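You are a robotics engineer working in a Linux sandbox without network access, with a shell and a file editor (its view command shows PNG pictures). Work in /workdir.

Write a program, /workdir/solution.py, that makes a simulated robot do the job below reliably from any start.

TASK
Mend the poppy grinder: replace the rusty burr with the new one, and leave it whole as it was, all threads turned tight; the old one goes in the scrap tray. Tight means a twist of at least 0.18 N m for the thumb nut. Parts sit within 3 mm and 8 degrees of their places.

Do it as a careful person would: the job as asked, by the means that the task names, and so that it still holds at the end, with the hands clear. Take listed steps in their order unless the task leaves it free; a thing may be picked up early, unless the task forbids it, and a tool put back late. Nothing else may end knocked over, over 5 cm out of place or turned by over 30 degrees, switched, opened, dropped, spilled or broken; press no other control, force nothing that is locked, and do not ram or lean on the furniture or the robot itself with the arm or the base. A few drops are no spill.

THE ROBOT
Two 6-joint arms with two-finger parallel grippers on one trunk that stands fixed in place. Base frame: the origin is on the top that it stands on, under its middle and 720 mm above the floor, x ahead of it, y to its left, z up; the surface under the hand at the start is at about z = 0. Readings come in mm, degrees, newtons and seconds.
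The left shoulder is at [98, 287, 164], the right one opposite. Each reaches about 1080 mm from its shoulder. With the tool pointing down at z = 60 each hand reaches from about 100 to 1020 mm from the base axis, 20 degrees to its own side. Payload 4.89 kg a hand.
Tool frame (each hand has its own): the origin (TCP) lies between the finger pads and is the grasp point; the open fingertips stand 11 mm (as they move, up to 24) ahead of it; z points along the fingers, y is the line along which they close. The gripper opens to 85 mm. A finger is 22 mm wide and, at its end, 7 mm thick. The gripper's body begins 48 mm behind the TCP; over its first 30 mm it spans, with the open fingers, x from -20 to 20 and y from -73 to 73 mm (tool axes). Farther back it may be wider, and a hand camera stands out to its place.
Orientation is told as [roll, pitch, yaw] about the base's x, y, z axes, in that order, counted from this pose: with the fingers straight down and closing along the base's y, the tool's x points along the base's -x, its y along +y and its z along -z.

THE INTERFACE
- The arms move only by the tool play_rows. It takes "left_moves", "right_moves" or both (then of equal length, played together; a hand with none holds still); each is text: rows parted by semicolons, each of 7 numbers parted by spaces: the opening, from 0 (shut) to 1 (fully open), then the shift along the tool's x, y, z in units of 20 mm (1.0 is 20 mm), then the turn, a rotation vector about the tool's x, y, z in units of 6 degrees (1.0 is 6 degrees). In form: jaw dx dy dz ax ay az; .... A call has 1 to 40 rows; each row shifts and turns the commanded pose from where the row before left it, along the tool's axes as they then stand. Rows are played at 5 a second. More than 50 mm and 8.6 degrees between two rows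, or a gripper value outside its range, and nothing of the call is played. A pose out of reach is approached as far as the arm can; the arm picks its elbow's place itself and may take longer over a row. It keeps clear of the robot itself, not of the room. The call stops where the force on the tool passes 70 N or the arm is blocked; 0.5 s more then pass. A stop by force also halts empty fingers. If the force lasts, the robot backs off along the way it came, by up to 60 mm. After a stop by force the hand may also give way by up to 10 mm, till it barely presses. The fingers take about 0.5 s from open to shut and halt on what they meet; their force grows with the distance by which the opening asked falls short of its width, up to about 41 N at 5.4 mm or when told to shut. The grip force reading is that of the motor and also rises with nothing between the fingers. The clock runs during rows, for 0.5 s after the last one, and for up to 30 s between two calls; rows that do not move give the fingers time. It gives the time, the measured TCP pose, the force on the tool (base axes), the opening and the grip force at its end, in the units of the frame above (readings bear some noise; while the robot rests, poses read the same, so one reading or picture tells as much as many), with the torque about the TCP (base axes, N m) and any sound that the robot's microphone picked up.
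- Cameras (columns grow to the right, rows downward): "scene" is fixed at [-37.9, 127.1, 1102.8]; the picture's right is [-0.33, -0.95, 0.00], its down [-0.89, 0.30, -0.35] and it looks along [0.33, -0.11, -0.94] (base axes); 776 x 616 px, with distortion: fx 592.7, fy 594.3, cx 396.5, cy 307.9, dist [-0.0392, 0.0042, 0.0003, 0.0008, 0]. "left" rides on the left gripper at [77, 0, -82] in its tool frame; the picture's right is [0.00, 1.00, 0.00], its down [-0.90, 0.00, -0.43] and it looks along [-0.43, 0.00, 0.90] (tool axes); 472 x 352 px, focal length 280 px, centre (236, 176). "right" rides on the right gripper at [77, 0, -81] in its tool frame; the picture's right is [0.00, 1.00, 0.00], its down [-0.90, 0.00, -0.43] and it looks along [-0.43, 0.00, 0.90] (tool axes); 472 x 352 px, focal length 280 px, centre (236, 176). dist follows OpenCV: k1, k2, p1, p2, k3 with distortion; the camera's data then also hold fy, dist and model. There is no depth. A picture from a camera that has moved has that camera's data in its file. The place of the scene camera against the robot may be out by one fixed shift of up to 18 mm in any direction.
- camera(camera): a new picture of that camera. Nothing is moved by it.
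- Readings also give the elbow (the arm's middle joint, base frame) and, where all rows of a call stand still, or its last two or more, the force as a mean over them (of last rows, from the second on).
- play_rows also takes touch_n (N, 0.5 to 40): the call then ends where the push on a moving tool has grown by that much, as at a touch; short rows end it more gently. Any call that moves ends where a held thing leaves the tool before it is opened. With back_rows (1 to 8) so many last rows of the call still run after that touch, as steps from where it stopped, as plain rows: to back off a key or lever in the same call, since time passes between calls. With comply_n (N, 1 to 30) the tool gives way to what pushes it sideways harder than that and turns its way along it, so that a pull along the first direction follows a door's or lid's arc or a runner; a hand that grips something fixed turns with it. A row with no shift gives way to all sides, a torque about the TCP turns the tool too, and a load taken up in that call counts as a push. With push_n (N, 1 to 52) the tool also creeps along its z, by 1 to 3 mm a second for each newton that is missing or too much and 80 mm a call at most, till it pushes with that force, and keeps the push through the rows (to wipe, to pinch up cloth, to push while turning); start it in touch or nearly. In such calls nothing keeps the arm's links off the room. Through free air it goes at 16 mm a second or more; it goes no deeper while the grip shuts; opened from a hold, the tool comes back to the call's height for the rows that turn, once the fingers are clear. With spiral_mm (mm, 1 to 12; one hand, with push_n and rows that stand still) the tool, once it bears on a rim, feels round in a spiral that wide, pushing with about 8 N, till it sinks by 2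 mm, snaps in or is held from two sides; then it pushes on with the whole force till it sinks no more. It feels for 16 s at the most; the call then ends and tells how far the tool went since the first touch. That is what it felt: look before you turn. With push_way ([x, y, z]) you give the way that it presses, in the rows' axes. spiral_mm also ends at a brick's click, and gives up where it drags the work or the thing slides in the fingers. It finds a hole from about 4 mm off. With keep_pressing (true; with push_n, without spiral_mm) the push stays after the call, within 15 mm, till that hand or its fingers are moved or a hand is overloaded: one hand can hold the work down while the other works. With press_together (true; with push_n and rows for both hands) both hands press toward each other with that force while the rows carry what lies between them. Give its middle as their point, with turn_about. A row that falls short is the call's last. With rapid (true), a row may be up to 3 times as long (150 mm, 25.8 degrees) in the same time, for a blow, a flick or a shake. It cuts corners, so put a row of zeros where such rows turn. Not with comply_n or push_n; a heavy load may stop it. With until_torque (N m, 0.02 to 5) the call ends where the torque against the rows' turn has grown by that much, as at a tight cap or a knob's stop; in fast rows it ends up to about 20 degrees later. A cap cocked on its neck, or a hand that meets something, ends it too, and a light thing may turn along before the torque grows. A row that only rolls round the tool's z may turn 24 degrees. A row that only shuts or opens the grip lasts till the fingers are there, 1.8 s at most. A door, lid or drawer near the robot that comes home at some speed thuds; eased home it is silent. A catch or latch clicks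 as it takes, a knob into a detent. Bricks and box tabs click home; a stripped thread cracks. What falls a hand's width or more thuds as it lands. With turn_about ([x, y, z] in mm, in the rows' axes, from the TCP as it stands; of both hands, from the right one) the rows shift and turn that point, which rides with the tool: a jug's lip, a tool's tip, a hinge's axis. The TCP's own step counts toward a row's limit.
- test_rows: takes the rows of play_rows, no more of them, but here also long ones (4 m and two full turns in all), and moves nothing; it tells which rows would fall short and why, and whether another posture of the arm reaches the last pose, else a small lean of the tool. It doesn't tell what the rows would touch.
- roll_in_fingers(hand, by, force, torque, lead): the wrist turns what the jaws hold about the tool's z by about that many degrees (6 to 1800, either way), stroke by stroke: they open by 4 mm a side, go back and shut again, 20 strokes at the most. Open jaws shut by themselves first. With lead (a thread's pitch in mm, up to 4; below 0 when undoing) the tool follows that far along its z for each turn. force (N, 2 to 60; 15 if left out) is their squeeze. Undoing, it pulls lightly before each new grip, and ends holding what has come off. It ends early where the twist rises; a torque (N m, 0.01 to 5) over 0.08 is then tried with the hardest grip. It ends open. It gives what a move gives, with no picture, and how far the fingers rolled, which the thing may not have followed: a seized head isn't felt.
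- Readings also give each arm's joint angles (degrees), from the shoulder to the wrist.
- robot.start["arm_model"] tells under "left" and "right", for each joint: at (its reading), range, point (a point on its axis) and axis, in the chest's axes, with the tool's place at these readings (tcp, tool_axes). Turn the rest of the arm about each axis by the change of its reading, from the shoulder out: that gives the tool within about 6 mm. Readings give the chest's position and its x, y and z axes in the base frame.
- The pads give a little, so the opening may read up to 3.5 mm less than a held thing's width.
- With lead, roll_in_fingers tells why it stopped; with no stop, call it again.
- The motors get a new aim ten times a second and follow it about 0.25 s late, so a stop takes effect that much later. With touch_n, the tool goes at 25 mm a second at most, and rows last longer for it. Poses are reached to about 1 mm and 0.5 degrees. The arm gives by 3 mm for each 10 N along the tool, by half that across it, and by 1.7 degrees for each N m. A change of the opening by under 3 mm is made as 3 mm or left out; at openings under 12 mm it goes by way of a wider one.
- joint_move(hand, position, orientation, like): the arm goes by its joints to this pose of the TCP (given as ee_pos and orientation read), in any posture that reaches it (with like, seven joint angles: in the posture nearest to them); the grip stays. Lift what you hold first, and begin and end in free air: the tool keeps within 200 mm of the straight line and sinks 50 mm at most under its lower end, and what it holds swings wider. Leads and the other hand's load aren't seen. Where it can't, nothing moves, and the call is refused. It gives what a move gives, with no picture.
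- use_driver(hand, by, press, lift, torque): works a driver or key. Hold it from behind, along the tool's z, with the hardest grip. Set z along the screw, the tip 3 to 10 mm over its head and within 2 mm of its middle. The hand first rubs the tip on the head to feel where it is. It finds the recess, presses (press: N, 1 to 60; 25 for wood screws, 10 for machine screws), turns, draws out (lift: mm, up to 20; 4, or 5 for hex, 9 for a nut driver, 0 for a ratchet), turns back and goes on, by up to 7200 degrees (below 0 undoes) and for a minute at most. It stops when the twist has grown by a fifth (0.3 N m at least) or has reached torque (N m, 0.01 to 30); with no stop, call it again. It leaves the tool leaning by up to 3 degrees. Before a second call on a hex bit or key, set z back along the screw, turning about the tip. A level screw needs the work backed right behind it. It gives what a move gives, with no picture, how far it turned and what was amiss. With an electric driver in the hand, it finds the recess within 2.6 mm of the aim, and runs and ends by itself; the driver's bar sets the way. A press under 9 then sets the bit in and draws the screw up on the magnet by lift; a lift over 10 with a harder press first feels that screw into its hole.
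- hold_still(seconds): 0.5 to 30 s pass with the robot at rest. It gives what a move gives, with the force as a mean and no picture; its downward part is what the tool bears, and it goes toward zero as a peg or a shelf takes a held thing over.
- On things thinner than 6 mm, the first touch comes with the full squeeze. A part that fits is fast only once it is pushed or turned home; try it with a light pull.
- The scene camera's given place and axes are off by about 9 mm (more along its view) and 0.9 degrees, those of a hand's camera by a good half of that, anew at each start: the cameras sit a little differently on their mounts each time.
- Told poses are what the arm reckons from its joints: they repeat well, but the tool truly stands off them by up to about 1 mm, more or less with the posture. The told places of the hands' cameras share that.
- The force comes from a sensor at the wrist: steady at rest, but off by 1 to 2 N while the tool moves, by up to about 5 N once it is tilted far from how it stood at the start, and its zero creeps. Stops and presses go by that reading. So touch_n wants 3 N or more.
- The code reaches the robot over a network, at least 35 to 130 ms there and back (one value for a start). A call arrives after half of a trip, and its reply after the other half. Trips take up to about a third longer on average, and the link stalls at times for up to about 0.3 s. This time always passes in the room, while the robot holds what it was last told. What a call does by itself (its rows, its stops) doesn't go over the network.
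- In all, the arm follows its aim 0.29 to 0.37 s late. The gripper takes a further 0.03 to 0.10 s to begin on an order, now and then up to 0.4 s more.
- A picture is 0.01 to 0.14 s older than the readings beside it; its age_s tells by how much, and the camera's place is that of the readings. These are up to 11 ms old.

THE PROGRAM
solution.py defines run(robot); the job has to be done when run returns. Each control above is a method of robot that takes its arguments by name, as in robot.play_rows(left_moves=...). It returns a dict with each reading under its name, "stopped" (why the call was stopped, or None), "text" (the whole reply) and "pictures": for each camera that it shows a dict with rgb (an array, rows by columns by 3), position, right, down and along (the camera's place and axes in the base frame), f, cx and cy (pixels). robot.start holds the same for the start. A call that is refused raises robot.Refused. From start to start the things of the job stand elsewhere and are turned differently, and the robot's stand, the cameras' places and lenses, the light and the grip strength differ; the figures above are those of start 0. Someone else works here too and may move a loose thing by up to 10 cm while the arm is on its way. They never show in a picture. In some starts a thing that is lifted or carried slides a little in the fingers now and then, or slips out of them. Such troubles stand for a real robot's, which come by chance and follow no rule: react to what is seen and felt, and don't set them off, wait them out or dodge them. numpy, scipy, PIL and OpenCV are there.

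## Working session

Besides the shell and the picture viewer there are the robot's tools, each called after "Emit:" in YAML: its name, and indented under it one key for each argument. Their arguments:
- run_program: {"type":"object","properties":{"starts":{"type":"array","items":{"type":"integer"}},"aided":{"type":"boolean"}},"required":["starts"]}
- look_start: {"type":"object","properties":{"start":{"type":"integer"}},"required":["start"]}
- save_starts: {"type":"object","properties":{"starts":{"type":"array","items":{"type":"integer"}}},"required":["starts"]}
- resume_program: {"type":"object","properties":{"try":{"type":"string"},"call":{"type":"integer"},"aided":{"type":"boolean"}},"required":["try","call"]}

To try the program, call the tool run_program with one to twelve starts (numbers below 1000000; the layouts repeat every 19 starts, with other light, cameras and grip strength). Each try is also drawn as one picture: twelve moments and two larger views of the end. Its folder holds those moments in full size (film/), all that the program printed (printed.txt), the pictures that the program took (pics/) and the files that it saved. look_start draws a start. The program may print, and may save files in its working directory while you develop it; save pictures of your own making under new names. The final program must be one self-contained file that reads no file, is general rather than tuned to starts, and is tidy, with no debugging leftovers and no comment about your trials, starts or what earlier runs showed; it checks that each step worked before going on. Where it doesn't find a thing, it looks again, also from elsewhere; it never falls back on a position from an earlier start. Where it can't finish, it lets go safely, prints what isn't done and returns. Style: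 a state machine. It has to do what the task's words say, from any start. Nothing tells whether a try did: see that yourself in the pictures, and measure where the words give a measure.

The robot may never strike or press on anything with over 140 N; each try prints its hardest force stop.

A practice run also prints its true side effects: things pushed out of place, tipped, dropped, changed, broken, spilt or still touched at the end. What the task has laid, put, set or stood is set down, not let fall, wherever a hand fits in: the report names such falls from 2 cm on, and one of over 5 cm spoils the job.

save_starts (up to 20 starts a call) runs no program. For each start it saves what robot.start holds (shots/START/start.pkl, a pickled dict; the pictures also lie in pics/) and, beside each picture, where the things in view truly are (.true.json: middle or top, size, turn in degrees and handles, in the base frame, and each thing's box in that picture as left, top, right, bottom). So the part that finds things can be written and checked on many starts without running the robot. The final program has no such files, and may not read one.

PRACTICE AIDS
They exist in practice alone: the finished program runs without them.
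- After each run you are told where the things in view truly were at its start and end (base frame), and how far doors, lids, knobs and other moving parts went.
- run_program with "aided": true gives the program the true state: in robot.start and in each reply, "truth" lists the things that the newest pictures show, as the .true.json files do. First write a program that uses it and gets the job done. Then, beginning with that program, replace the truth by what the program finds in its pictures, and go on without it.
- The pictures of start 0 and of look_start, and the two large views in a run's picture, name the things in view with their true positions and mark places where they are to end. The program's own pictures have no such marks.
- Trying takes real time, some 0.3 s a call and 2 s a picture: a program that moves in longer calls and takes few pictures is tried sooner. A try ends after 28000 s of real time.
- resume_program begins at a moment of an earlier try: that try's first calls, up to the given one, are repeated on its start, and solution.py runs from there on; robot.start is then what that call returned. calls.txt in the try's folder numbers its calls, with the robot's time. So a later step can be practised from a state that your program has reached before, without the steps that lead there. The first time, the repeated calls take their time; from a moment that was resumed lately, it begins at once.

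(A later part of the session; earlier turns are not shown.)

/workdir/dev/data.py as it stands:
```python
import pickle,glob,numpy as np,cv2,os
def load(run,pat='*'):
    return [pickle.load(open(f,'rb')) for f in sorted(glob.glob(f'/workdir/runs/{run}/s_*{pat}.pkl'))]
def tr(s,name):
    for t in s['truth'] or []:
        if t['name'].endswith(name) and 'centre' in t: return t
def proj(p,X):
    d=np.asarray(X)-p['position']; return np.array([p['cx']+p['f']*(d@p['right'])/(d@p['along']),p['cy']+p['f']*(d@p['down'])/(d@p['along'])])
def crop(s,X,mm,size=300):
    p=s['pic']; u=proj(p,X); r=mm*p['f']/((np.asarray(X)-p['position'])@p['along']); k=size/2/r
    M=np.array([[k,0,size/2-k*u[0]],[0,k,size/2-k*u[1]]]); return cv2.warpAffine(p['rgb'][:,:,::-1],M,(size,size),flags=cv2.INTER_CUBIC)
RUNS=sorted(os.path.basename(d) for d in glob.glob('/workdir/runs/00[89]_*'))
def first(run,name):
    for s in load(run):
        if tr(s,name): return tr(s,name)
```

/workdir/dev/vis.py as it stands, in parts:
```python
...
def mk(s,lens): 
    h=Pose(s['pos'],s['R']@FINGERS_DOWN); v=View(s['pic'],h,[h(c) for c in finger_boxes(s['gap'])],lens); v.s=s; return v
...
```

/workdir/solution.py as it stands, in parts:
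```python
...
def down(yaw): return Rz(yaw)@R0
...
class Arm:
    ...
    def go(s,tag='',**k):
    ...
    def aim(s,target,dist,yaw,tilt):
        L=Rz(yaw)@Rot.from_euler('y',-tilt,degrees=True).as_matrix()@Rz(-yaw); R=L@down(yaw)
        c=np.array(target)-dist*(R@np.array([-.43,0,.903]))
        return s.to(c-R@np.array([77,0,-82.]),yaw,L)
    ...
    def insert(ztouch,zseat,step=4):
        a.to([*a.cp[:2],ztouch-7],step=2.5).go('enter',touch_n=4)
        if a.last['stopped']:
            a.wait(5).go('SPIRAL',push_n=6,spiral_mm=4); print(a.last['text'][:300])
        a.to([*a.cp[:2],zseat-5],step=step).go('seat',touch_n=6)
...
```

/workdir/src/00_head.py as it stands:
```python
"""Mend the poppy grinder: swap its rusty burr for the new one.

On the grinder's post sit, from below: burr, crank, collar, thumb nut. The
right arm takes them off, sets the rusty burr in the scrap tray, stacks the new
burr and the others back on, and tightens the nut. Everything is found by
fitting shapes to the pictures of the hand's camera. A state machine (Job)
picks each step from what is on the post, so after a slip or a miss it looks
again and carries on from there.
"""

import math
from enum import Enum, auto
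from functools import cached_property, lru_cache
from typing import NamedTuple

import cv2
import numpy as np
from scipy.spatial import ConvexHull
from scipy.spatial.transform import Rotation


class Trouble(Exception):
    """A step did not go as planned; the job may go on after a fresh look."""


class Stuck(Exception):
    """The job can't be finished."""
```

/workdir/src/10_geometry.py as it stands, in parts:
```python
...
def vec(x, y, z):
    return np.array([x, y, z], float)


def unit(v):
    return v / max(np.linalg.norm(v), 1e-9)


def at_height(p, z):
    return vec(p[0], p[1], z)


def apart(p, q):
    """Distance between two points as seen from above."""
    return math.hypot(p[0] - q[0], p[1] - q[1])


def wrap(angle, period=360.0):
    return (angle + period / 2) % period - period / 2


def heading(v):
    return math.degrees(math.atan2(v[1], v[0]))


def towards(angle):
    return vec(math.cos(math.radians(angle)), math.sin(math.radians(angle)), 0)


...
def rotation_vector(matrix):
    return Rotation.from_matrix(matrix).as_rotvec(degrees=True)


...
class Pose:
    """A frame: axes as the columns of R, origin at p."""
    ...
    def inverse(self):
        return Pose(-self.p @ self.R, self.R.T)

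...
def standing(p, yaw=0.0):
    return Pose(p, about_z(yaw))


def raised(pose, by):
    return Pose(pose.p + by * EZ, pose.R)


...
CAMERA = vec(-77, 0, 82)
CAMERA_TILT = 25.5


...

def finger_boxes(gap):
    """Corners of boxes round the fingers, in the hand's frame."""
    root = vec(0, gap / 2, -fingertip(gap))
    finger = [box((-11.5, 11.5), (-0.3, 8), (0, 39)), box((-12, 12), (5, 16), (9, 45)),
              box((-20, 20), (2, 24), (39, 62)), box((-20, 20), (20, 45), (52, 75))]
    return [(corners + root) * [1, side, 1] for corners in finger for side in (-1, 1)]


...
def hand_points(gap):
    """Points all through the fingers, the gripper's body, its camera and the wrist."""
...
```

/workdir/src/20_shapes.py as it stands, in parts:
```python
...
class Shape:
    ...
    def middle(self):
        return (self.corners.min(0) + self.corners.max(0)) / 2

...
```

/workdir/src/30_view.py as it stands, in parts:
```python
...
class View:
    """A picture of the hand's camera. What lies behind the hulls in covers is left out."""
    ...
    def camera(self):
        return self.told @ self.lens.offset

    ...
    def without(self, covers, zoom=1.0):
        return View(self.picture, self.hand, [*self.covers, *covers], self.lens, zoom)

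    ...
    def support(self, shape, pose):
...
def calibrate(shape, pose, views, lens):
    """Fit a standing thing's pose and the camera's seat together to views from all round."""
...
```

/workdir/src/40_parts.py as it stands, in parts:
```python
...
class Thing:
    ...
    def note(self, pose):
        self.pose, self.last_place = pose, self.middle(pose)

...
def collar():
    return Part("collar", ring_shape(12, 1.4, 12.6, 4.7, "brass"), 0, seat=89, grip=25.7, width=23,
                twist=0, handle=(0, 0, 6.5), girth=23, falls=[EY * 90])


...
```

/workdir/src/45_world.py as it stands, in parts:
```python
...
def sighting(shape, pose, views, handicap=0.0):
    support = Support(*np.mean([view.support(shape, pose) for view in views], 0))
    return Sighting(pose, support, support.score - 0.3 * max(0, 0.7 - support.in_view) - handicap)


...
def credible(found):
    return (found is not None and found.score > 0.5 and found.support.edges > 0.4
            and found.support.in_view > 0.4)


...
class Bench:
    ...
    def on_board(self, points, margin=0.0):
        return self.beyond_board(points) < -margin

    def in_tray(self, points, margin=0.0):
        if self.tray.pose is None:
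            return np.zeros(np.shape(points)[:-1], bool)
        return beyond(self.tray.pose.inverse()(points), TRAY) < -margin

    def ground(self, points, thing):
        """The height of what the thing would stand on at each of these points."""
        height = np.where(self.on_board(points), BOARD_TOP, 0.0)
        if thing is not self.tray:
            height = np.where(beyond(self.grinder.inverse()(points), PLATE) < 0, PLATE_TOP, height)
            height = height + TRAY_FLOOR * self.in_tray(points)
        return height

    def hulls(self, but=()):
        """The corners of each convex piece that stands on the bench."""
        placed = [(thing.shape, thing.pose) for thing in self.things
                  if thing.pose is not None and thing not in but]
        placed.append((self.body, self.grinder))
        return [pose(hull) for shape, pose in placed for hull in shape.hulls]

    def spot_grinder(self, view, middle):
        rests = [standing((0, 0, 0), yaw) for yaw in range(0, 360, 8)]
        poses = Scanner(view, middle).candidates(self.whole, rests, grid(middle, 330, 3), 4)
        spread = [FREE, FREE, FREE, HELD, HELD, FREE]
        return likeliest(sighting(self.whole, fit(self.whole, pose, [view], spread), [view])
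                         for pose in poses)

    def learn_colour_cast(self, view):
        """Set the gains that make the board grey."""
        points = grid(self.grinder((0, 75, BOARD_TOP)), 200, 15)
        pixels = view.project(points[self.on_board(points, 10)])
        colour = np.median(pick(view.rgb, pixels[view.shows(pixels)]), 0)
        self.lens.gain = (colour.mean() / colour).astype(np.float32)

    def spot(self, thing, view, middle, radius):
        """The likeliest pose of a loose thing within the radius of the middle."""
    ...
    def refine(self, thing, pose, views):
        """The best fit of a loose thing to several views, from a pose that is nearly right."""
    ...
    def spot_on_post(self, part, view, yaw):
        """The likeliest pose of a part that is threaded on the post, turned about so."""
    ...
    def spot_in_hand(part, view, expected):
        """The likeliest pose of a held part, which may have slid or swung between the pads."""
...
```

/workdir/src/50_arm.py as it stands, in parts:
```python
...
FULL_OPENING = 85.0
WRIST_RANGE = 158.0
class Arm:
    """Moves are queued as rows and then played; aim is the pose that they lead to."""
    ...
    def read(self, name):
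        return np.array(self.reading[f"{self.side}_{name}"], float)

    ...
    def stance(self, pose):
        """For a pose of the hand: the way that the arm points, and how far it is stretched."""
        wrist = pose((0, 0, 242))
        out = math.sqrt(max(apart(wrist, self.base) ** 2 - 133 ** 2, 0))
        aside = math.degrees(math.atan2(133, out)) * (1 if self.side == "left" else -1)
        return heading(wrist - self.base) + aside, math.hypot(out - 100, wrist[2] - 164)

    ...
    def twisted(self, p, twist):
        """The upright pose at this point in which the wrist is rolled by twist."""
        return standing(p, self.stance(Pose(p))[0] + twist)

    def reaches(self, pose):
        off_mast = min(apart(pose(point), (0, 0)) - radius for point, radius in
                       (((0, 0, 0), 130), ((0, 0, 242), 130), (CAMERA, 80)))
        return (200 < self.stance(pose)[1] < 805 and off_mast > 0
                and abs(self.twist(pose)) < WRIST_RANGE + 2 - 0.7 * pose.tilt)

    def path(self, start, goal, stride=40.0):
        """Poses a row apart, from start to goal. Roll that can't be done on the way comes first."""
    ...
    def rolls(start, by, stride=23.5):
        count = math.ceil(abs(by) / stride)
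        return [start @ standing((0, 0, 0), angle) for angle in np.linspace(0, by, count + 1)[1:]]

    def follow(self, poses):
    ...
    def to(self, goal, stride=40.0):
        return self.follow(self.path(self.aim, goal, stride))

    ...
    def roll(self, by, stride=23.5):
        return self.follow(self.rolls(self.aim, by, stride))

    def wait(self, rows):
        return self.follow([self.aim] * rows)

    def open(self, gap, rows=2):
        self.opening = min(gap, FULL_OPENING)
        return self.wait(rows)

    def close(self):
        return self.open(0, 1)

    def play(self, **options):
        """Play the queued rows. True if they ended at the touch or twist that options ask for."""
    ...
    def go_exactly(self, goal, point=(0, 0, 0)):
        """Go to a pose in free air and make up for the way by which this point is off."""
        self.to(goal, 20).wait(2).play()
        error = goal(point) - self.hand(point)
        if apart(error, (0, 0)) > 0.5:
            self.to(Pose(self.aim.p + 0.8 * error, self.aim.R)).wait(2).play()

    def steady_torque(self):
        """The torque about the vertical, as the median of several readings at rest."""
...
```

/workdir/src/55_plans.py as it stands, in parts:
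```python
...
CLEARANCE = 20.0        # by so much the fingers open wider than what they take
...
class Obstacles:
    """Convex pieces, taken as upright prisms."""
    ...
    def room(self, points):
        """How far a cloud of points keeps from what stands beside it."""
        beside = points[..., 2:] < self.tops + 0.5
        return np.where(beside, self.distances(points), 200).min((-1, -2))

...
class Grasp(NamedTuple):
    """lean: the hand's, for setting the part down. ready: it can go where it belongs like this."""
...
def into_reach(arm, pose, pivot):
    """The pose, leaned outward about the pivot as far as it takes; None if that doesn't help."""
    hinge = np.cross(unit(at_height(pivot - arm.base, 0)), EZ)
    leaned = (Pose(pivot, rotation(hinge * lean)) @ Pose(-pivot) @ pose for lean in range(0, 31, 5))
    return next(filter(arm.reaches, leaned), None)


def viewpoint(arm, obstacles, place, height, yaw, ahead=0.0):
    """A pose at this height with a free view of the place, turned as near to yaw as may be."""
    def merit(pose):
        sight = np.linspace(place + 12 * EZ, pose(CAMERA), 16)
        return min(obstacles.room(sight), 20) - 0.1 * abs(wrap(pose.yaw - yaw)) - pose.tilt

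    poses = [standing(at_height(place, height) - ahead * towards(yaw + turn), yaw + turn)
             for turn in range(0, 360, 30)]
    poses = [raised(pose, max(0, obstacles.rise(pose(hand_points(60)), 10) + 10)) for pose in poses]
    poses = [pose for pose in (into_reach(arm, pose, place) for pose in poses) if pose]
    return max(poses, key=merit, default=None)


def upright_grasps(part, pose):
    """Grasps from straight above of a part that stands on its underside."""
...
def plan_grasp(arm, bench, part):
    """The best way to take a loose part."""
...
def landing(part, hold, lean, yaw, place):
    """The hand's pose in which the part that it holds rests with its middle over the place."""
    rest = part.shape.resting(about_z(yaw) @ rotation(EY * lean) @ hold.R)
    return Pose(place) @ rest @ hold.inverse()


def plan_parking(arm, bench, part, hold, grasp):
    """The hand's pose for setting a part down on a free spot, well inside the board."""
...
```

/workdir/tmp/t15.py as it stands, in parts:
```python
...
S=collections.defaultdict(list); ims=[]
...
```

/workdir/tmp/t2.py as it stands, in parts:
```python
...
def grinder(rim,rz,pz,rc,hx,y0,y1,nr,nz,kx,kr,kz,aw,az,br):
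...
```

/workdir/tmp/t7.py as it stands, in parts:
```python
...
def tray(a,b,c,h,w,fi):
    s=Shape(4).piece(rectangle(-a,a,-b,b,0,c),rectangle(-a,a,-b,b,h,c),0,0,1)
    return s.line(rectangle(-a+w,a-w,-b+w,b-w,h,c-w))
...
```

```bash
cd /workdir && python3 - <<'E'
def sub(f,a,b):
    s=open(f).read(); assert s.count(a)==1,(f,a,s.count(a)); open(f,'w').write(s.replace(a,b))
sub('src/50_arm.py','''    def wait(self, rows):''','''    def orbit(self, point, by, stride=8.0):
        """Turn about the vertical through this point."""
        offset = Pose(-point) @ self.aim
        return self.follow([turn @ offset for turn in self.rolls(Pose(point), by, stride)])

    def wait(self, rows):''')
sub('src/55_plans.py','def viewpoint(arm, obstacles, place, height, yaw, ahead=0.0):','def viewpoint(arm, cloud, obstacles, place, height, yaw, ahead):')
sub('src/55_plans.py','pose(hand_points(60))','pose(cloud)')
sub('src/55_plans.py','"""A pose at this height with a free view of the place, turned as near to yaw as may be."""','"""A pose with a free view of a place that lies so far ahead, turned as near to yaw as may be."""')
sub('src/00_head.py','import math\n','import math\nfrom contextlib import suppress\n')
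sub('src/10_geometry.py','CAMERA_TILT = 25.5\n','')
sub('src/10_geometry.py','''def finger_boxes(gap):''','''def sight_ahead(height):
    """How far ahead of an upright hand at this height its camera's axis meets the table."""
    return CAMERA[0] + 0.476 * (height + CAMERA[2])


def finger_boxes(gap):''')
E
cat > src/58_worker.py <<'E'
# --------------------------------------------------------------------------
# Skills of the working arm
# --------------------------------------------------------------------------

HEADROOM = 14.0
SEARCH_HEIGHT = 300.0
SEARCH_PLACES = [(0, 130), (-200, 130), (-200, -30), (180, -30), (160, 150), (0, -110), (0, 270)]


class Worker:
    """The right arm and its camera. load is the part that it carries, hold its pose in the hand."""

    def __init__(self, robot, bench):
        self.robot, self.bench, self.arm = robot, bench, Arm(robot, "right")
        self.load = self.grasp = self.hold = None

    @property
    def load_pose(self):
        return self.arm.hand @ self.hold

    def over_post(self, z):
        return at_height(self.bench.grinder.p, z)

    def cloud(self, opening):
        """Points all through the hand and its load, in the hand's frame."""
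        if self.load:
            return np.vstack([hand_points(round(self.grasp.width)), self.hold(self.load.shape.corners)])
        return hand_points(round(opening))

    def travel(self, goal, opening=60.0):
        """Up, across over all that stands in the way, and down. An empty hand opens on the way."""
        arm, cloud = self.arm, self.cloud(max(opening, self.arm.opening))
        obstacles = Obstacles(self.bench.hulls())
        level = max(pose.p[2] + obstacles.rise(pose(cloud), 24) + HEADROOM
                    for pose in [arm.aim, *arm.path(arm.aim, goal)])
        if level > arm.aim.p[2]:
            arm.rise(level - arm.aim.p[2], 20)
        if not self.load:
            arm.open(opening, 0)
        arm.to(raised(goal, max(0, level - goal.p[2]))).to(goal, 25).wait(1).play()

    # Looking

    def look(self):
        picture = self.robot.camera(camera="right")["pictures"]["right"]
        hand = self.arm.hand
        return View(picture, hand, [hand(box) for box in finger_boxes(self.arm.gap)], self.bench.lens)

    def look_for(self, thing, place, height, yaw, ahead=0.0):
        """A view of the place where the thing may be; None if there is nowhere to look from."""
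        obstacles = Obstacles(self.bench.hulls(but=[thing, self.bench.tray]))
        pose = viewpoint(self.arm, self.cloud(FULL_OPENING), obstacles, place, height, yaw, ahead)
        if pose is None:
            return None
        self.travel(pose, FULL_OPENING)
        view = self.look()
        if self.load:
            return view.without([self.load_pose(hull) for hull in self.load.shape.hulls])
        return view

    def look_closely(self, thing, place, yaw):
        return self.look_for(thing, place, 92 + 0.45 * thing.shape.size, yaw)

    def recognise(self, thing, view, place):
        """Note the thing's pose if the view shows it at the place."""
        found = self.bench.spot(thing, view, place, 25) if view else None
        if credible(found):
            thing.note(found.pose)
        return credible(found)

    def guesses(self, thing):
        """Places where the thing may be: where it last was, then what is seen of it from higher up."""
        places = [self.bench.grinder((x, y, 0)) for x, y in SEARCH_PLACES]
        if thing.last_place is not None:
            yield thing.last_place
            thing.pose = None
            places.sort(key=lambda place: apart(place, thing.last_place))
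            places.insert(0, thing.last_place)
        for turn in (0, 110, -110):
            for place in places:
                view = self.look_for(thing, place, SEARCH_HEIGHT, self.arm.stance(Pose(place))[0] + turn,
                                     sight_ahead(SEARCH_HEIGHT))
                found = self.bench.spot(thing, view, place, 170) if view else None
                if found and found.score > 0.42:
                    yield thing.middle(found.pose)

    def locate(self, thing):
        """Find a loose thing. Gives the close view that shows it."""
        for place in self.guesses(thing):
            view = self.look_closely(thing, place, self.arm.aim.yaw)
            if self.recognise(thing, view, place):
                return view
        raise Stuck(f"the {thing.name} is nowhere to be seen")

    def measure(self, part):
        """Find a loose part and take its pose from two sides."""
        first = self.locate(part)
        turn = -80 if self.arm.twist(first.hand) > 0 else 80
        views = [first, self.look_closely(part, part.last_place, first.hand.yaw + turn)]
        found = self.bench.refine(part, part.pose, [view for view in views if view])
        if not credible(found) or views[1] and views[1].support(part.shape, found.pose).edges < 0.33:
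            raise Trouble(f"the {part.name} is not where it just was")
        part.note(found.pose)

    def view_post(self, yaw):
        self.travel(standing(self.over_post(160), yaw), 50)
        return self.look()

    def see_on_post(self, part, yaw):
        """The part's pose if it is seen on the post, else None. yaw is the crank's."""
        for turn in (180, 100):
            found = self.bench.spot_on_post(part, self.view_post(yaw + turn), yaw)
            if credible(found):
                return found.pose
        return None

    # Gripping and carrying

    def grips(self, width):
        return abs(self.arm.gap - width) < 2.2

    def reach_for(self, part, grasp):
        """Bring the open fingers down round the part."""
        self.travel(raised(grasp.hand, 35), grasp.width + CLEARANCE)
        self.arm.go_exactly(raised(grasp.hand, 30))
        if self.arm.rise(-30, 5).wait(1).play(touch_n=7):
            raise Trouble(f"the fingers met something on their way to the {part.name}")

    def grip(self, part, grasp):
        arm = self.arm
        self.reach_for(part, grasp)
        arm.close().play()
        if part.period == 60 and 1.2 < arm.gap - grasp.width < 3.5 and grasp.width == part.width:
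            arm.open(grasp.width + 10, 1).roll(-math.copysign(25, arm.twist(arm.aim))).close().play()
        if not self.grips(grasp.width):
            raise Trouble(f"the fingers missed the {part.name}")
        self.take(part, grasp)

    def take(self, part, grasp):
        self.load, self.grasp, self.hold = part, grasp, grasp.hand.inverse() @ part.pose
        part.pose = None

    def check_hold(self):
        """Make sure that the load is still there, and see how it now sits between the pads."""
        if not self.grips(self.grasp.width):
            raise Trouble(f"the {self.load.name} has slipped")
        found = self.bench.spot_in_hand(self.load, self.look(), self.hold)
        if found.support.edges > 0.4:
            self.hold = self.arm.hand.inverse() @ found.pose

    def release(self):
        part, self.load = self.load, None
        part.note(self.load_pose)
        self.arm.open(self.grasp.width + CLEARANCE).rise(35, 12).play()

    def set_down(self, hand, ground):
        """Lower the load from over this pose till it stands on the ground there, and let go."""
        self.travel(raised(hand, 28))
        self.check_hold()
        corners = self.load.shape.corners
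        self.arm.rise(ground + 12 - self.load_pose(corners)[:, 2].min(), 12).play()
        touched = self.arm.rise(-32, 4).play(touch_n=4)
        if not touched or self.load_pose(corners)[:, 2].min() > ground + 10:
            self.bench.bumps.append(self.load_pose(corners))
            raise Trouble(f"there is no firm ground for the {self.load.name} there")
        self.release()

    # Work at the post

    def slide_down_post(self, slack):
        """Lower the load along the post, feeling for its hole where it catches."""
        arm, part = self.arm, self.load
        for attempt in range(6):
            arm.rise(part.seat - 5 - self.load_pose.p[2], 3).play(touch_n=5)
            if self.load_pose.p[2] > part.seat + slack and attempt:
                self.check_hold()
            if self.load_pose.p[2] < part.seat + slack:
                return
            if part is self.bench.crank and attempt % 2:
                sweep, hub = 6 * attempt, self.load_pose.p
                arm.wait(2).orbit(hub, sweep, 4).orbit(hub, -2 * sweep, 4).orbit(hub, sweep, 4)
                arm.play(push_n=5)
            else:
                arm.wait(5).play(push_n=6, spiral_mm=4)
        raise Trouble(f"the {part.name} won't go down the post")

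    def nut_grasp(self, twist):
        nut = self.bench.nut
        return Grasp(self.arm.twisted(self.over_post(nut.pose.p[2] + nut.grip), twist), nut.width)

    def regrip_nut(self, twist):
        """Open, roll the wrist back to this twist and take the nut on the post again."""
        grasp = self.nut_grasp(twist)
        self.arm.open(grasp.width + 14, 1).to(grasp.hand).close().play()
        if not self.grips(grasp.width):
            raise Trouble("the fingers missed the thumb nut")

    def pull_is_resisted(self):
        """Pull lightly on what the fingers hold; if it doesn't come, ease off again."""
        arm = self.arm
        arm.rise(3.5).wait(2).play()
        resisted = arm.aim.p[2] - arm.hand.p[2] > 1.6
        if resisted:
            arm.rise(-3.5)
        return resisted


E
cat > src/60_job.py <<'E'
# --------------------------------------------------------------------------
# The job, as a state machine
# --------------------------------------------------------------------------

OVERVIEWS = [(200, 70, 0), (380, 70, 0), (220, -40, -35), (220, 130, 45)]     # x, y, yaw
OVERVIEW_HEIGHT = 390.0
GRINDER_VIEWS = [(-30, 230), (150, 200), (60, 160), (-60, 160), (-150, 165)]  # twist, height
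STROKE = 2 * WRIST_RANGE
THREAD_START = 7.4          # so far over its seat the nut meets the thread
TORQUE_AIM, TORQUE_ENOUGH = 0.30, 0.24
PATIENCE = 16


class State(Enum):
    CHOOSE = auto()
    MAKE_ROOM = auto()
    SURVEY = auto()
    UNSCREW = auto()
    TAKE_OFF = auto()
    FETCH = auto()
    PUT_ASIDE = auto()
    SCRAP = auto()
    MOUNT = auto()
    START_THREAD = auto()
    SCREW_DOWN = auto()
    TIGHTEN = auto()
    INSPECT = auto()
    RECOVER = auto()
    GIVE_UP = auto()
    END = auto()


class Job:
    """Each state is the method of its name, and gives the next state."""

    def __init__(self, robot):
        self.bench = bench = Bench()
        self.worker = Worker(robot, bench)
        self.arm, self.idle_arm = self.worker.arm, Arm(robot, "left")
        self.wanted = [bench.new_burr, bench.crank, bench.collar, bench.nut]
        self.stack = []             # the parts on the post, from below
        self.amiss = set()          # those of them that have to be put on again
        self.part = None            # the part being worked on
        self.crank_yaw = None       # the way that the crank pointed at first
        self.drag = 3.0             # how far tightening the nut turns the crank back
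        self.room_made = self.scrapped = self.tight = False

    def run(self):
        state, troubles = State.CHOOSE, 0
        while state is not State.END:
            try:
                state = getattr(self, state.name.lower())()
            except Trouble as trouble:
                troubles += 1
                print(f"{state.name}: {trouble}")
                state = State.RECOVER if troubles < PATIENCE else State.GIVE_UP
            except Stuck as reason:
                print(f"{state.name}: {reason}")
                state = State.GIVE_UP

    def stack_is_sound(self):
        return self.stack == self.wanted[:len(self.stack)] and not self.amiss

    def choose(self):
        bench, worker = self.bench, self.worker
        if not self.room_made:
            return State.MAKE_ROOM
        if self.crank_yaw is None:
            return State.SURVEY
        if worker.load:
            if worker.grasp.ready and worker.load is bench.old_burr:
                return State.SCRAP
            is_next = self.stack_is_sound() and worker.load is self.wanted[len(self.stack)]
            return State.MOUNT if worker.grasp.ready and is_next else State.PUT_ASIDE
        if not self.stack_is_sound():
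            self.part = self.stack[-1]
            return State.UNSCREW if self.part is bench.nut else State.TAKE_OFF
        if not self.scrapped or self.stack != self.wanted:
            self.part = self.wanted[len(self.stack)] if self.scrapped else bench.old_burr
            return State.FETCH
        self.part = bench.nut
        return State.INSPECT if self.tight else State.SCREW_DOWN

    # Getting ready

    def make_room(self):
        """Swing the left arm out and back, away from the bench."""
        arm = self.idle_arm
        start, end = arm.aim, 132.0
        way, radius = heading(start.p - arm.base), apart(start.p, arm.base)
        for u in np.linspace(0, 1, 2 + int(abs(end - way) / 4.8))[1:]:
            p = arm.base + (radius + u * (540 - radius)) * towards(way + u * (end - way))
            z = start.p[2] + min(1, 3 * u) * (400 - start.p[2])
            arm.to(standing(at_height(p, z), start.yaw + u * (end - way)), 49)
        arm.play()
        self.room_made = True
        return State.CHOOSE

    def survey(self):
        """Find the grinder, the tray and the new burr, and learn how the camera sits."""
        bench, worker = self.bench, self.worker
        for x, y, yaw in OVERVIEWS:
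            self.arm.to(standing((x, y, OVERVIEW_HEIGHT), yaw)).wait(1).play()
            overview = worker.look()
            found = bench.spot_grinder(overview, vec(x, y, 0) + sight_ahead(OVERVIEW_HEIGHT) * towards(yaw))
            if credible(found) and self.measure_grinder(found.pose, overview):
                break
        else:
            raise Stuck("the grinder is nowhere to be seen")
        bench.learn_colour_cast(overview)
        self.stack = [bench.old_burr, bench.crank, bench.collar, bench.nut]
        seen = worker.see_on_post(bench.crank, bench.grinder.yaw) or bench.grinder
        for part in self.stack:
            part.note(standing(worker.over_post(part.seat), seen.yaw))
        overview = overview.without([])
        for thing in (bench.tray, bench.new_burr):
            found = bench.spot(thing, overview, bench.grinder((0, 75, 0)), 330)
            if credible(found):
                thing.note(found.pose)
            else:
                worker.locate(thing)
        self.crank_yaw = seen.yaw
        return State.CHOOSE

    def measure_grinder(self, pose, overview):
        """Look at the grinder from all round, and fit it and the camera's seat to those views."""
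        bench, arm = self.bench, self.arm
        bench.lens.offset = Pose()
        pose, views = standing(at_height(pose.p, 0), pose.yaw), [overview]
        for twist, height in GRINDER_VIEWS:
            goal = arm.twisted(at_height(pose.p, height), twist)
            if arm.reaches(goal):
                arm.to(goal).wait(1).play()
                views.append(self.worker.look())
                pose = calibrate(bench.whole, pose, views, bench.lens)
        bench.grinder = standing(at_height(pose.p, 0), pose.yaw)
        return len(views) > 3 and credible(sighting(bench.whole, pose, views))

    # Taking apart

    def unscrew(self):
        """Turn the nut up its thread, stroke by stroke, till it can be lifted off."""
        worker, nut = self.worker, self.bench.nut
        lead = PITCH * STROKE / 360
        self.tight = False
        worker.reach_for(nut, worker.nut_grasp(-WRIST_RANGE))
        for _ in range(12):
            worker.regrip_nut(-WRIST_RANGE)
            rise = min(lead, nut.seat + THREAD_START + 1 - nut.pose.p[2])
            nut.note(raised(nut.pose, rise))
            self.arm.roll(STROKE).rise(rise)
            if not worker.pull_is_resisted():
                worker.take(nut, worker.nut_grasp(WRIST_RANGE))
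                return self.lift_off()
        raise Trouble("the thumb nut won't come off")

    def take_off(self):
        bench, worker, part = self.bench, self.worker, self.part
        if part is bench.crank:
            part.note(worker.see_on_post(part, part.pose.yaw) or part.pose)
            self.stack[0].note(standing(self.stack[0].pose.p, part.pose.yaw))
        z = part.pose.p[2] if part.pose.p[2] > part.seat + 3.5 else part.seat
        across = (bench.crank.pose.yaw if bench.crank in self.stack else self.crank_yaw) + 180
        grasps = [grasp for grasp in upright_grasps(part, standing(worker.over_post(z), part.pose.yaw))
                  if self.arm.reaches(grasp.hand)]
        worker.grip(part, min(grasps, key=lambda grasp: abs(wrap(grasp.hand.yaw - across))))
        return self.lift_off()

    def lift_off(self):
        """Draw the top part, which is in the fingers, straight up off the post."""
        self.amiss.discard(self.stack.pop())
        way = POST_TOP + HEADROOM - self.worker.load_pose.p[2]
        self.arm.rise(10, 4).rise(max(way - 10, 0), 13).wait(1).play()
        self.worker.check_hold()
        return State.CHOOSE

    # Loose parts

    def fetch(self):
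        worker, part = self.worker, self.part
        worker.measure(part)
        if part is self.bench.old_burr and self.bench.is_scrapped():
            self.scrapped = True
            return State.CHOOSE
        worker.grip(part, plan_grasp(self.arm, self.bench, part))
        self.arm.rise(15, 8).wait(1).play()
        worker.check_hold()
        return State.CHOOSE

    def put_aside(self):
        worker, part = self.worker, self.worker.load
        worker.set_down(plan_parking(self.arm, self.bench, part, worker.hold, worker.grasp), BOARD_TOP)
        if not worker.recognise(part, worker.look_closely(part, part.last_place, self.arm.aim.yaw),
                                part.last_place):
            worker.locate(part)
        return State.CHOOSE

    def scrap(self):
        bench, worker = self.bench, self.worker
        worker.locate(bench.tray)
        floor = bench.tray.pose((0, 0, TRAY_FLOOR))
        if not bench.on_board(floor, 30):
            floor += 8 * unit(at_height(bench.grinder((0, 75, 0)) - floor, 0))
        worker.set_down(plan_scrapping(self.arm, bench, worker.hold, worker.grasp, floor), floor[2])
        self.check_tray()
        return State.CHOOSE

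    def check_tray(self):
        bench, worker = self.bench, self.worker
        view = worker.locate(bench.tray)
        if not worker.recognise(bench.old_burr, view, bench.tray.last_place):
            worker.locate(bench.old_burr)
        self.scrapped = bench.is_scrapped()

    # Putting together

    def lined_up(self, z):
        """The hand's pose in which its load is over the post at this height, turned to fit."""
        bench, part, hold = self.bench, self.worker.load, self.worker.hold
        point = self.worker.over_post(z)
        if hold.tilt < 2.5:
            hold = standing(hold.p, hold.yaw)
        if part is bench.nut:
            yaw = self.arm.twisted(point, WRIST_RANGE - 1).yaw + hold.yaw
        else:
            yaw = self.crank_yaw + 180 + hold.yaw
        if part.period:
            flats = self.stack[0].pose.yaw if self.stack else self.crank_yaw + self.drag
            yaw += wrap(flats - yaw, 60)
        return standing(point, yaw) @ hold.inverse()

    def mount(self):
        bench, worker, arm, part = self.bench, self.worker, self.arm, self.worker.load
        worker.travel(self.lined_up(POST_TOP + HEADROOM))
        worker.check_hold()
        if worker.hold.tilt > 9:
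            raise Trouble(f"the {part.name} sits askew in the fingers")
        arm.go_exactly(self.lined_up(POST_TOP + 7), worker.hold.p)
        worker.slide_down_post(THREAD_START + 2 if part is bench.nut else 8.5)
        if part is bench.nut:
            return State.START_THREAD
        error = wrap(self.crank_yaw + self.drag - worker.load_pose.yaw)
        if part is bench.crank and abs(error) > 1.5:
            arm.orbit(worker.load_pose.p, error, 4).wait(1).play()
        worker.release()
        self.stack.append(part)
        seen = worker.see_on_post(part, self.crank_yaw)
        if seen and seen.p[2] > part.seat + 5:
            part.note(seen)
            self.amiss.add(part)
        else:
            part.note(standing(worker.over_post(part.seat), part.pose.yaw))
        return State.CHOOSE

    def start_thread(self):
        """Turn the nut in under a light push, till a pull shows that the thread has caught."""
        worker, arm, nut = self.worker, self.arm, self.bench.nut
        for _ in range(3):
            start, axis = arm.aim, worker.load_pose.p
            arm.rise(-1.5).orbit(axis, 4 - STROKE).play(until_torque=0.15)
            if worker.pull_is_resisted():
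                worker.load = None
                nut.note(Pose(worker.over_post(nut.seat + THREAD_START - PITCH)))
                self.stack.append(nut)
                return State.SCREW_DOWN
            arm.to(raised(start, 2)).play()
            arm.rise(-8, 2).play(touch_n=4)
            arm.wait(5).play(push_n=6, spiral_mm=3)
        raise Trouble("the thumb nut doesn't catch the thread")

    def screw_down(self):
        """Run the nut down till it meets the collar."""
        worker, arm, nut = self.worker, self.arm, self.bench.nut
        if not worker.grips(nut.width):
            worker.reach_for(nut, worker.nut_grasp(WRIST_RANGE))
        for _ in range(11):
            worker.regrip_nut(WRIST_RANGE)
            met = arm.roll(-STROKE).play(until_torque=0.12)
            turned = WRIST_RANGE - arm.twist(arm.hand)
            nut.note(Pose(worker.over_post(max(nut.seat, nut.pose.p[2] - PITCH * turned / 360))))
            if met and nut.pose.p[2] < nut.seat + 2.5:
                return State.TIGHTEN
            if met and turned < 45:
                break
        self.amiss.add(nut)
        raise Trouble("the thumb nut doesn't run down its thread")

    def tighten(self):
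        """Turn the nut on in small steps, measuring the twist at rest after each."""
        worker, arm = self.worker, self.arm
        grasp = worker.nut_grasp(120)
        arm.open(grasp.width + 14, 1).to(grasp.hand).wait(2).play()
        zero = arm.steady_torque()
        worker.regrip_nut(120)
        best = 0.0
        for _ in range(26):
            arm.roll(-10, 5).wait(2).play()
            if arm.read("wrist_torque")[2] - zero > 0.17:
                best = max(best, arm.steady_torque() - zero)
            if best >= TORQUE_AIM:
                break
        arm.open(grasp.width + CLEARANCE).rise(35, 12).play()
        if best < TORQUE_ENOUGH:
            raise Trouble("the thumb nut isn't tight yet")
        self.tight = True
        print(f"The thumb nut is tightened to {best:.2f} N m.")
        return State.CHOOSE

    def inspect(self):
        """Look the finished work over; what is wrong is done again."""
        bench, worker = self.bench, self.worker
        crank, nut = (worker.see_on_post(part, self.crank_yaw) for part in (bench.crank, bench.nut))
        if nut is None or nut.p[2] > bench.nut.seat + 2.8:
            self.amiss.add(bench.nut)
        if crank and abs(wrap(crank.yaw - self.crank_yaw)) > 6:
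            self.drag -= wrap(crank.yaw - self.crank_yaw)
            self.amiss.add(bench.crank)
        self.check_tray()
        if self.amiss or not self.scrapped:
            raise Trouble("the work doesn't pass")
        self.withdraw()
        print("Done: the new burr is in, the nut is tight and the rusty burr is in the scrap tray.")
        return State.END

    # When things go wrong

    def recover(self):
        """Get clear, and find out where the part that was worked on is now."""
        worker, arm, part = self.worker, self.arm, self.part
        if worker.load and worker.grips(worker.grasp.width):
            way = POST_TOP + HEADROOM - worker.load_pose.p[2] if self.near_post() else 25
            if not arm.rise(max(way, 5), 5).play(touch_n=20):
                return State.PUT_ASIDE
        dropped, worker.load = worker.load, None
        if dropped:
            dropped.last_place = dropped.middle(worker.load_pose)
        on_post = part in self.stack or dropped and self.near_post()
        arm.open(max(arm.gap + CLEARANCE, 45)).rise(max(5, min(70, 180 - arm.aim.p[2])), 15).play()
        if on_post:
            seen = worker.see_on_post(part, self.crank_yaw)
            if seen:
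                part.note(seen)
            if seen and dropped:
                self.stack.append(part)
                self.amiss.add(part)
            if not seen and not dropped:
                self.stack.remove(part)
                self.amiss.discard(part)
                part.pose = None
        return State.CHOOSE

    def near_post(self):
        return apart(self.arm.hand.p, self.bench.grinder.p) < 45

    def withdraw(self):
        """Leave the hand open, high over the board."""
        place = self.bench.grinder((0, 75, 280))
        self.worker.travel(self.arm.twisted(place, 0), FULL_OPENING)

    def give_up(self):
        """Set down what is held, get clear, and tell what isn't done."""
        bench, worker, arm = self.bench, self.worker, self.arm
        with suppress(Trouble, Stuck):
            if worker.load:
                worker.set_down(plan_parking(arm, bench, worker.load, worker.hold, worker.grasp),
                                BOARD_TOP)
        with suppress(Trouble):
            if worker.load:
                arm.rise(-arm.aim.p[2], 5).play(touch_n=5)
            arm.open(arm.gap + CLEARANCE).rise(max(5, 220 - arm.aim.p[2]), 15).play()
        undone = [f"the {part.name} is not in its place" for part in self.wanted
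                  if part not in self.stack or part in self.amiss or bench.old_burr in self.stack]
        undone += ["the thumb nut is not tightened"] * (not self.tight)
        undone += ["the rusty burr is not in the scrap tray"] * (not self.scrapped)
        print("Not done: " + "; ".join(undone or ["the last check"]) + ".")
        return State.END


def run(robot):
    Job(robot).run()
E
python3 - <<'E'
def sub(f,a,b):
    s=open(f).read(); assert s.count(a)==1,(f,a,s.count(a)); open(f,'w').write(s.replace(a,b))
sub('/workdir/src/45_world.py','''    def ground(self, points, thing):''','''    def is_scrapped(self):
        """Whether the rusty burr, as last seen, is down in the tray."""
        place = self.old_burr.last_place
        return bool(self.in_tray(place, 8)) and place[2] < self.tray.pose.p[2] + 38

    def ground(self, points, thing):''')
open('/workdir/src/55_plans.py','a').write('''def plan_scrapping(arm, bench, hold, grasp, floor):
    """The hand's pose for setting the rusty burr down on this point of the tray's floor."""
    obstacles = Obstacles(bench.hulls())
    cloud = np.vstack([hand_points(round(grasp.width + CLEARANCE)), hold(bench.old_burr.shape.corners)])
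    hands = (into_reach(arm, raised(landing(bench.old_burr, hold, grasp.lean, yaw, floor), 30), floor)
             for yaw in range(0, 360, 20))
    hands = [raised(hand, -30) for hand in hands if hand]
    if not hands:
        raise Stuck("the scrap tray is out of reach")
    return max(hands, key=lambda hand: min(obstacles.room(hand(cloud)), 12) - hand.tilt
               - 0.02 * abs(arm.twist(hand) - arm.twist(arm.aim)))


''')
E
cat > dev/wrap.py <<'E'


# ---- dev wrapper ----
import pickle, time, traceback, builtins
LOG = open('log.txt', 'w')
def log(*a): builtins.print(*a, file=LOG, flush=True)
def print(*a): builtins.print(*a); log('!!', *a)
SHORT = {'thumb nut':'nut','thrust collar':'collar','poppy grinder crank':'crank','rusty burr':'old','new burr':'new','scrap tray':'tray'}
MINE = {'thumb nut':'nut','collar':'collar','crank':'crank','rusty burr':'old','new burr':'new','scrap tray':'tray'}
TRUTH, DEV = {}, dict(n=0, shots=0, state='')
def f1(v): return ' '.join('%.1f' % x for x in np.ravel(v))
class Proxy:
    def __init__(s, r): s._r = r; s.start = r.start; s.Refused = r.Refused
    def __getattr__(s, name):
        def call(**k):
            r = getattr(s._r, name)(**k); DEV['n'] += 1
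            if name == 'camera':
                DEV['truth'] = r.get('truth')
                for t in r.get('truth') or []:
                    if t['name'] in SHORT and 'centre' in t:
                        n = SHORT[t['name']]; o = TRUTH.get(n); TRUTH[n] = t
                        if not o or np.abs(np.subtract(o['centre'], t['centre'])).max() > 1.5 or abs(o['tilt'] - t['tilt']) > 1 or (n == 'crank' and o['yaw'] != t['yaw']):
                            log('        #', n, f1(t['centre']), 'yaw', t['yaw'], 'tilt', t['tilt'], t['foot_top_z'])
            else:
                h = 'left' if 'left_moves' in k else 'right'
                opt = ','.join('%s=%s' % (a, b) for a, b in k.items() if 'moves' not in a)
                rows = k.get(h + '_moves', '').count(';') + 1
                log('%3d %5.1f r%-2d' % (DEV['n'], r['t'], rows), f1(r[h+'_ee_pos']), '|', f1(r[h+'_orientation']), '| F', f1(r[h+'_wrist_force']), '| Tz', r[h+'_wrist_torque'][2], '| g', r[h+'_finger_gap'], opt, (r['stopped'] or '').split('): ')[-1][:40], r.get('sound', ''), r.get('the right tool went since the first touch', ''))
            return r
        return call
def _err(thing, pose):
    t = TRUTH.get(MINE[thing.name])
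    if not t or pose is None: return ''
    return 'err ' + f1(thing.middle(pose) - t['centre']) + (' dyaw %.1f' % wrap(pose.yaw - t['yaw'], thing.period) if thing.period else '')
def _show(name):
    old = getattr(Bench, name)
    def new(self, thing, *a):
        t0 = time.process_time()
        found = old(thing, *a) if name == 'spot_in_hand' else old(self, thing, *a)
        if found is None: log('      ', name, thing.name, 'None')
        else: log('      ', name, thing.name, f1(found.pose.p), 'yaw %.1f tilt %.1f' % (found.pose.yaw, found.pose.tilt), 's %.2f e %.2f c %.2f v %.2f' % (found.score, *found.support), _err(thing, found.pose), '%.1fs' % (time.process_time() - t0))
        return found
    setattr(Bench, name, new)
for _n in ('spot', 'refine', 'spot_on_post', 'spot_in_hand'): _show(_n)
_look = Worker.look
def _look2(self):
    v = _look(self); DEV['shots'] += 1; b = self.bench; P = lambda p: None if p is None else (p.p, p.R)
    pic = dict(v.picture); pic['rgb'] = cv2.imencode('.png', pic['rgb'])[1]
    pickle.dump(dict(pic=pic, hand=P(v.hand), gap=self.arm.gap, truth=DEV.get('truth'), state=DEV['state'], grinder=P(b.grinder), lens=(P(b.lens.offset), b.lens.gain), poses=[P(t.pose) for t in b.things], load=self.load and self.load.name, hold=P(self.hold)), open('v_%03d.pkl' % DEV['shots'], 'wb'))
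    log('%3d   shot %d' % (DEV['n'], DEV['shots']))
    return v
Worker.look = _look2
def _state(name):
    old = getattr(Job, name)
    def new(self):
        DEV['state'] = name
        if name != 'choose': log('==', name, self.part.name if self.part else '')
        r = old(self)
        if name == 'survey': log('   grinder', f1(self.bench.grinder.p), '%.1f' % self.bench.grinder.yaw, 'crank %.1f' % self.crank_yaw, 'lens', f1(self.bench.lens.offset.p), f1(rotation_vector(self.bench.lens.offset.R)))
        return r
    setattr(Job, name, new)
for _s in State:
    if _s is not State.END: _state(_s.name.lower())
def run(robot):
    try:
        job = Job(Proxy(robot)); DEV['job'] = job
        job.run()
    except Exception:
        log(traceback.format_exc()); raise
    finally:
        builtins.print('cpu %.0f' % time.process_time())
E
cat > dev/build.sh <<'E'
#!/bin/bash
# build.sh [extra dev files...]: without arguments the final program
cd /workdir; cat src/[0-9]*.py "$@" > solution.py; python3 -m py_compile solution.py && wc -l solution.py
E
chmod +x dev/build.sh; dev/build.sh dev/wrap.py; python3 -m pyflakes solution.py 2>&1 | head
```

```text
1842 solution.py
python3.13: No module named pyflakes
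```

```bash
cd /workdir && wc -l src/* | tail -15; cat > tmp/t20.py <<'E'
exec(open('/workdir/dev/vis.py').read())
import time
for r in RUNS[::2]:
    b=Bench(); S=load(r); ov=mk(S[0],b.lens); t0=time.time()
    f=b.spot_grinder(ov,vec(200,70,0)+sight_ahead(390)*EX); t1=time.time()
    pose=standing(at_height(f.pose.p,0),f.pose.yaw); views=[ov]; c=[s for s in S if s['name'].endswith('cal')]; n=tr(S[0],'nut'); out=[np.round(pose.p[:2]-n['centre'][:2],1)]
    for s in [c[0],c[2],c[1],c[3],c[4]]:
        views.append(mk(s,b.lens)); pose=calibrate(b.whole,pose,views,b.lens); out.append(np.round(pose.p[:2]-n['centre'][:2],1))
    b.grinder=pose; sg=sighting(b.whole,pose,views); t2=time.time(); b.learn_colour_cast(ov); ov=ov.without([])
    for p in (b.old_burr,b.crank,b.collar,b.nut): p.note(standing(at_height(pose.p,p.seat),pose.yaw))
    res=[]
    for th,nm in ((b.tray,'tray'),(b.new_burr,'new burr')):
        g=b.spot(th,ov,b.grinder((0,75,0)),330); res.append((credible(g),np.round(th.middle(g.pose)-tr(S[0],nm)['centre']).tolist())); th.note(g.pose)
    print(r,np.round(f.support,2),*out,np.round(sg.support,2),np.round(b.lens.offset.p,1),res,'%.1f %.1f %.1f'%(t1-t0,t2-t1,time.time()-t2))
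E
python3 tmp/t20.py; python3 tmp/t15.py
```

```text
   30 src/00_head.py
  139 src/10_geometry.py
  116 src/20_shapes.py
  216 src/30_view.py
   74 src/35_search.py
  151 src/40_parts.py
  168 src/45_world.py
  139 src/50_arm.py
  151 src/55_plans.py
  207 src/58_worker.py
  380 src/60_job.py
 1771 total
008_start0 [0.87 0.92 1.  ] [-0.   6.8] [0.2 1.7] [-0.4  0.3] [-0.5  0.3] [-0.5  0.3] [-0.5  0.3] [0.87 0.89 1.  ] [ -4.6   2.2 -11.5] [(np.True_, [-0.0, -1.0, -0.0]), (np.True_, [1.0, -0.0, -0.0])] 1.3 0.4 3.1
008_start14 [0.7  0.77 1.  ] [-3.3 -9.5] [-0.2  1.9] [0.  0.1] [0.  0.2] [-0.1  0.1] [-0.1  0.1] [0.85 0.84 1.  ] [ 2.  -3.7 10.4] [(np.True_, [5.0, 2.0, -10.0]), (np.False_, [17.0, 19.0, -11.0])] 1.2 0.4 3.1
collar ON stack_collar       29 dz -0.88..0.79 | dyaw 0.00..0.00 | tilt 0.01..0.35 | score 0.62..0.76 | e 0.62..0.73 | c 0.54..0.83 | view 1.00..1.00
collar off end               4 score 0.18..0.23 | e 0.27..0.38 | c 0.00..0.05 | view 1.00..1.00
collar off stack_crank       29 score 0.13..0.22 | e 0.22..0.37 | c 0.00..0.00 | view 1.00..1.00
collar off stack_new         14 score 0.14..0.22 | e 0.23..0.37 | c 0.00..0.00 | view 1.00..1.00
collar off stack_old         16 score 0.11..0.20 | e 0.18..0.34 | c 0.00..0.00 | view 1.00..1.00
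crank ON end                 13 dz -1.47..1.98 | dyaw -0.81..1.05 | tilt 0.09..2.99 | score 0.60..0.64 | e 0.47..0.53 | c 0.77..0.83 | view 0.95..1.00
crank ON stack_crank         29 dz -0.01..1.52 | dyaw -1.15..0.52 | tilt 4.83..6.71 | score 0.68..0.82 | e 0.57..0.76 | c 0.77..0.93 | view 1.00..1.00
crank off stack_new          14 score 0.37..0.49 | e 0.19..0.31 | c 0.49..0.91 | view 0.67..0.97
crank off stack_old          16 score 0.32..0.43 | e 0.16..0.27 | c 0.38..1.00 | view 0.63..0.84
new_burr ON stack_new        14 dz -0.11..2.69 | dyaw -2.65..14.35 | tilt 0.20..0.78 | score 0.47..0.78 | e 0.49..0.74 | c 0.19..1.00 | view 1.00..1.00
new_burr off stack_collar    16 score 0.39..0.42 | e 0.12..0.17 | c 1.00..1.00 | view 1.00..1.00
new_burr off stack_crank     16 score 0.23..0.36 | e 0.24..0.43 | c 0.00..0.74 | view 1.00..1.00
new_burr off stack_old       16 score 0.40..0.47 | e 0.16..0.62 | c 0.14..1.00 | view 1.00..1.00
nut ON end                   13 dz -1.76..-0.12 | dyaw 0.00..0.00 | tilt 0.01..0.28 | score 0.78..0.83 | e 0.64..0.72 | c 0.97..1.00 | view 1.00..1.00
nut off stack_collar         29 score 0.09..0.20 | e 0.13..0.27 | c 0.00..0.15 | view 1.00..1.00
nut off stack_crank          29 score 0.18..0.35 | e 0.15..0.28 | c 0.14..0.52 | view 1.00..1.00
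nut off stack_new            14 score 0.14..0.20 | e 0.17..0.23 | c 0.03..0.22 | view 1.00..1.00
nut off stack_old            16 score 0.11..0.17 | e 0.17..0.24 | c 0.01..0.14 | view 1.00..1.00
old_burr ON stack_old        16 dz -1.52..1.88 | dyaw -23.21..12.93 | tilt 0.06..0.87 | score 0.65..0.75 | e 0.45..0.60 | c 0.86..1.00 | view 1.00..1.00
old_burr off end             13 score 0.18..0.24 | e 0.30..0.40 | c 0.00..0.04 | view 1.00..1.00
old_burr off stack_collar    13 score 0.17..0.24 | e 0.28..0.48 | c 0.00..0.15 | view 1.00..1.00
old_burr off stack_crank     13 score 0.15..0.22 | e 0.20..0.37 | c 0.00..0.33 | view 1.00..1.00
old_burr off stack_new       14 score 0.30..0.45 | e 0.50..0.74 | c 0.00..0.00 | view 1.00..1.00Traceback (most recent call last):
  File "/workdir/tmp/t20.py", line 13, in <module>
    g=b.spot(th,ov,b.grinder((0,75,0)),330); res.append((credible(g),np.round(th.middle(g.pose)-tr(S[0],nm)['centre']).tolist())); th.note(g.pose)
                                                                                                ~~~~~~~~~~~^^^^^^^^^^
TypeError: 'NoneType' object is not subscriptable
```

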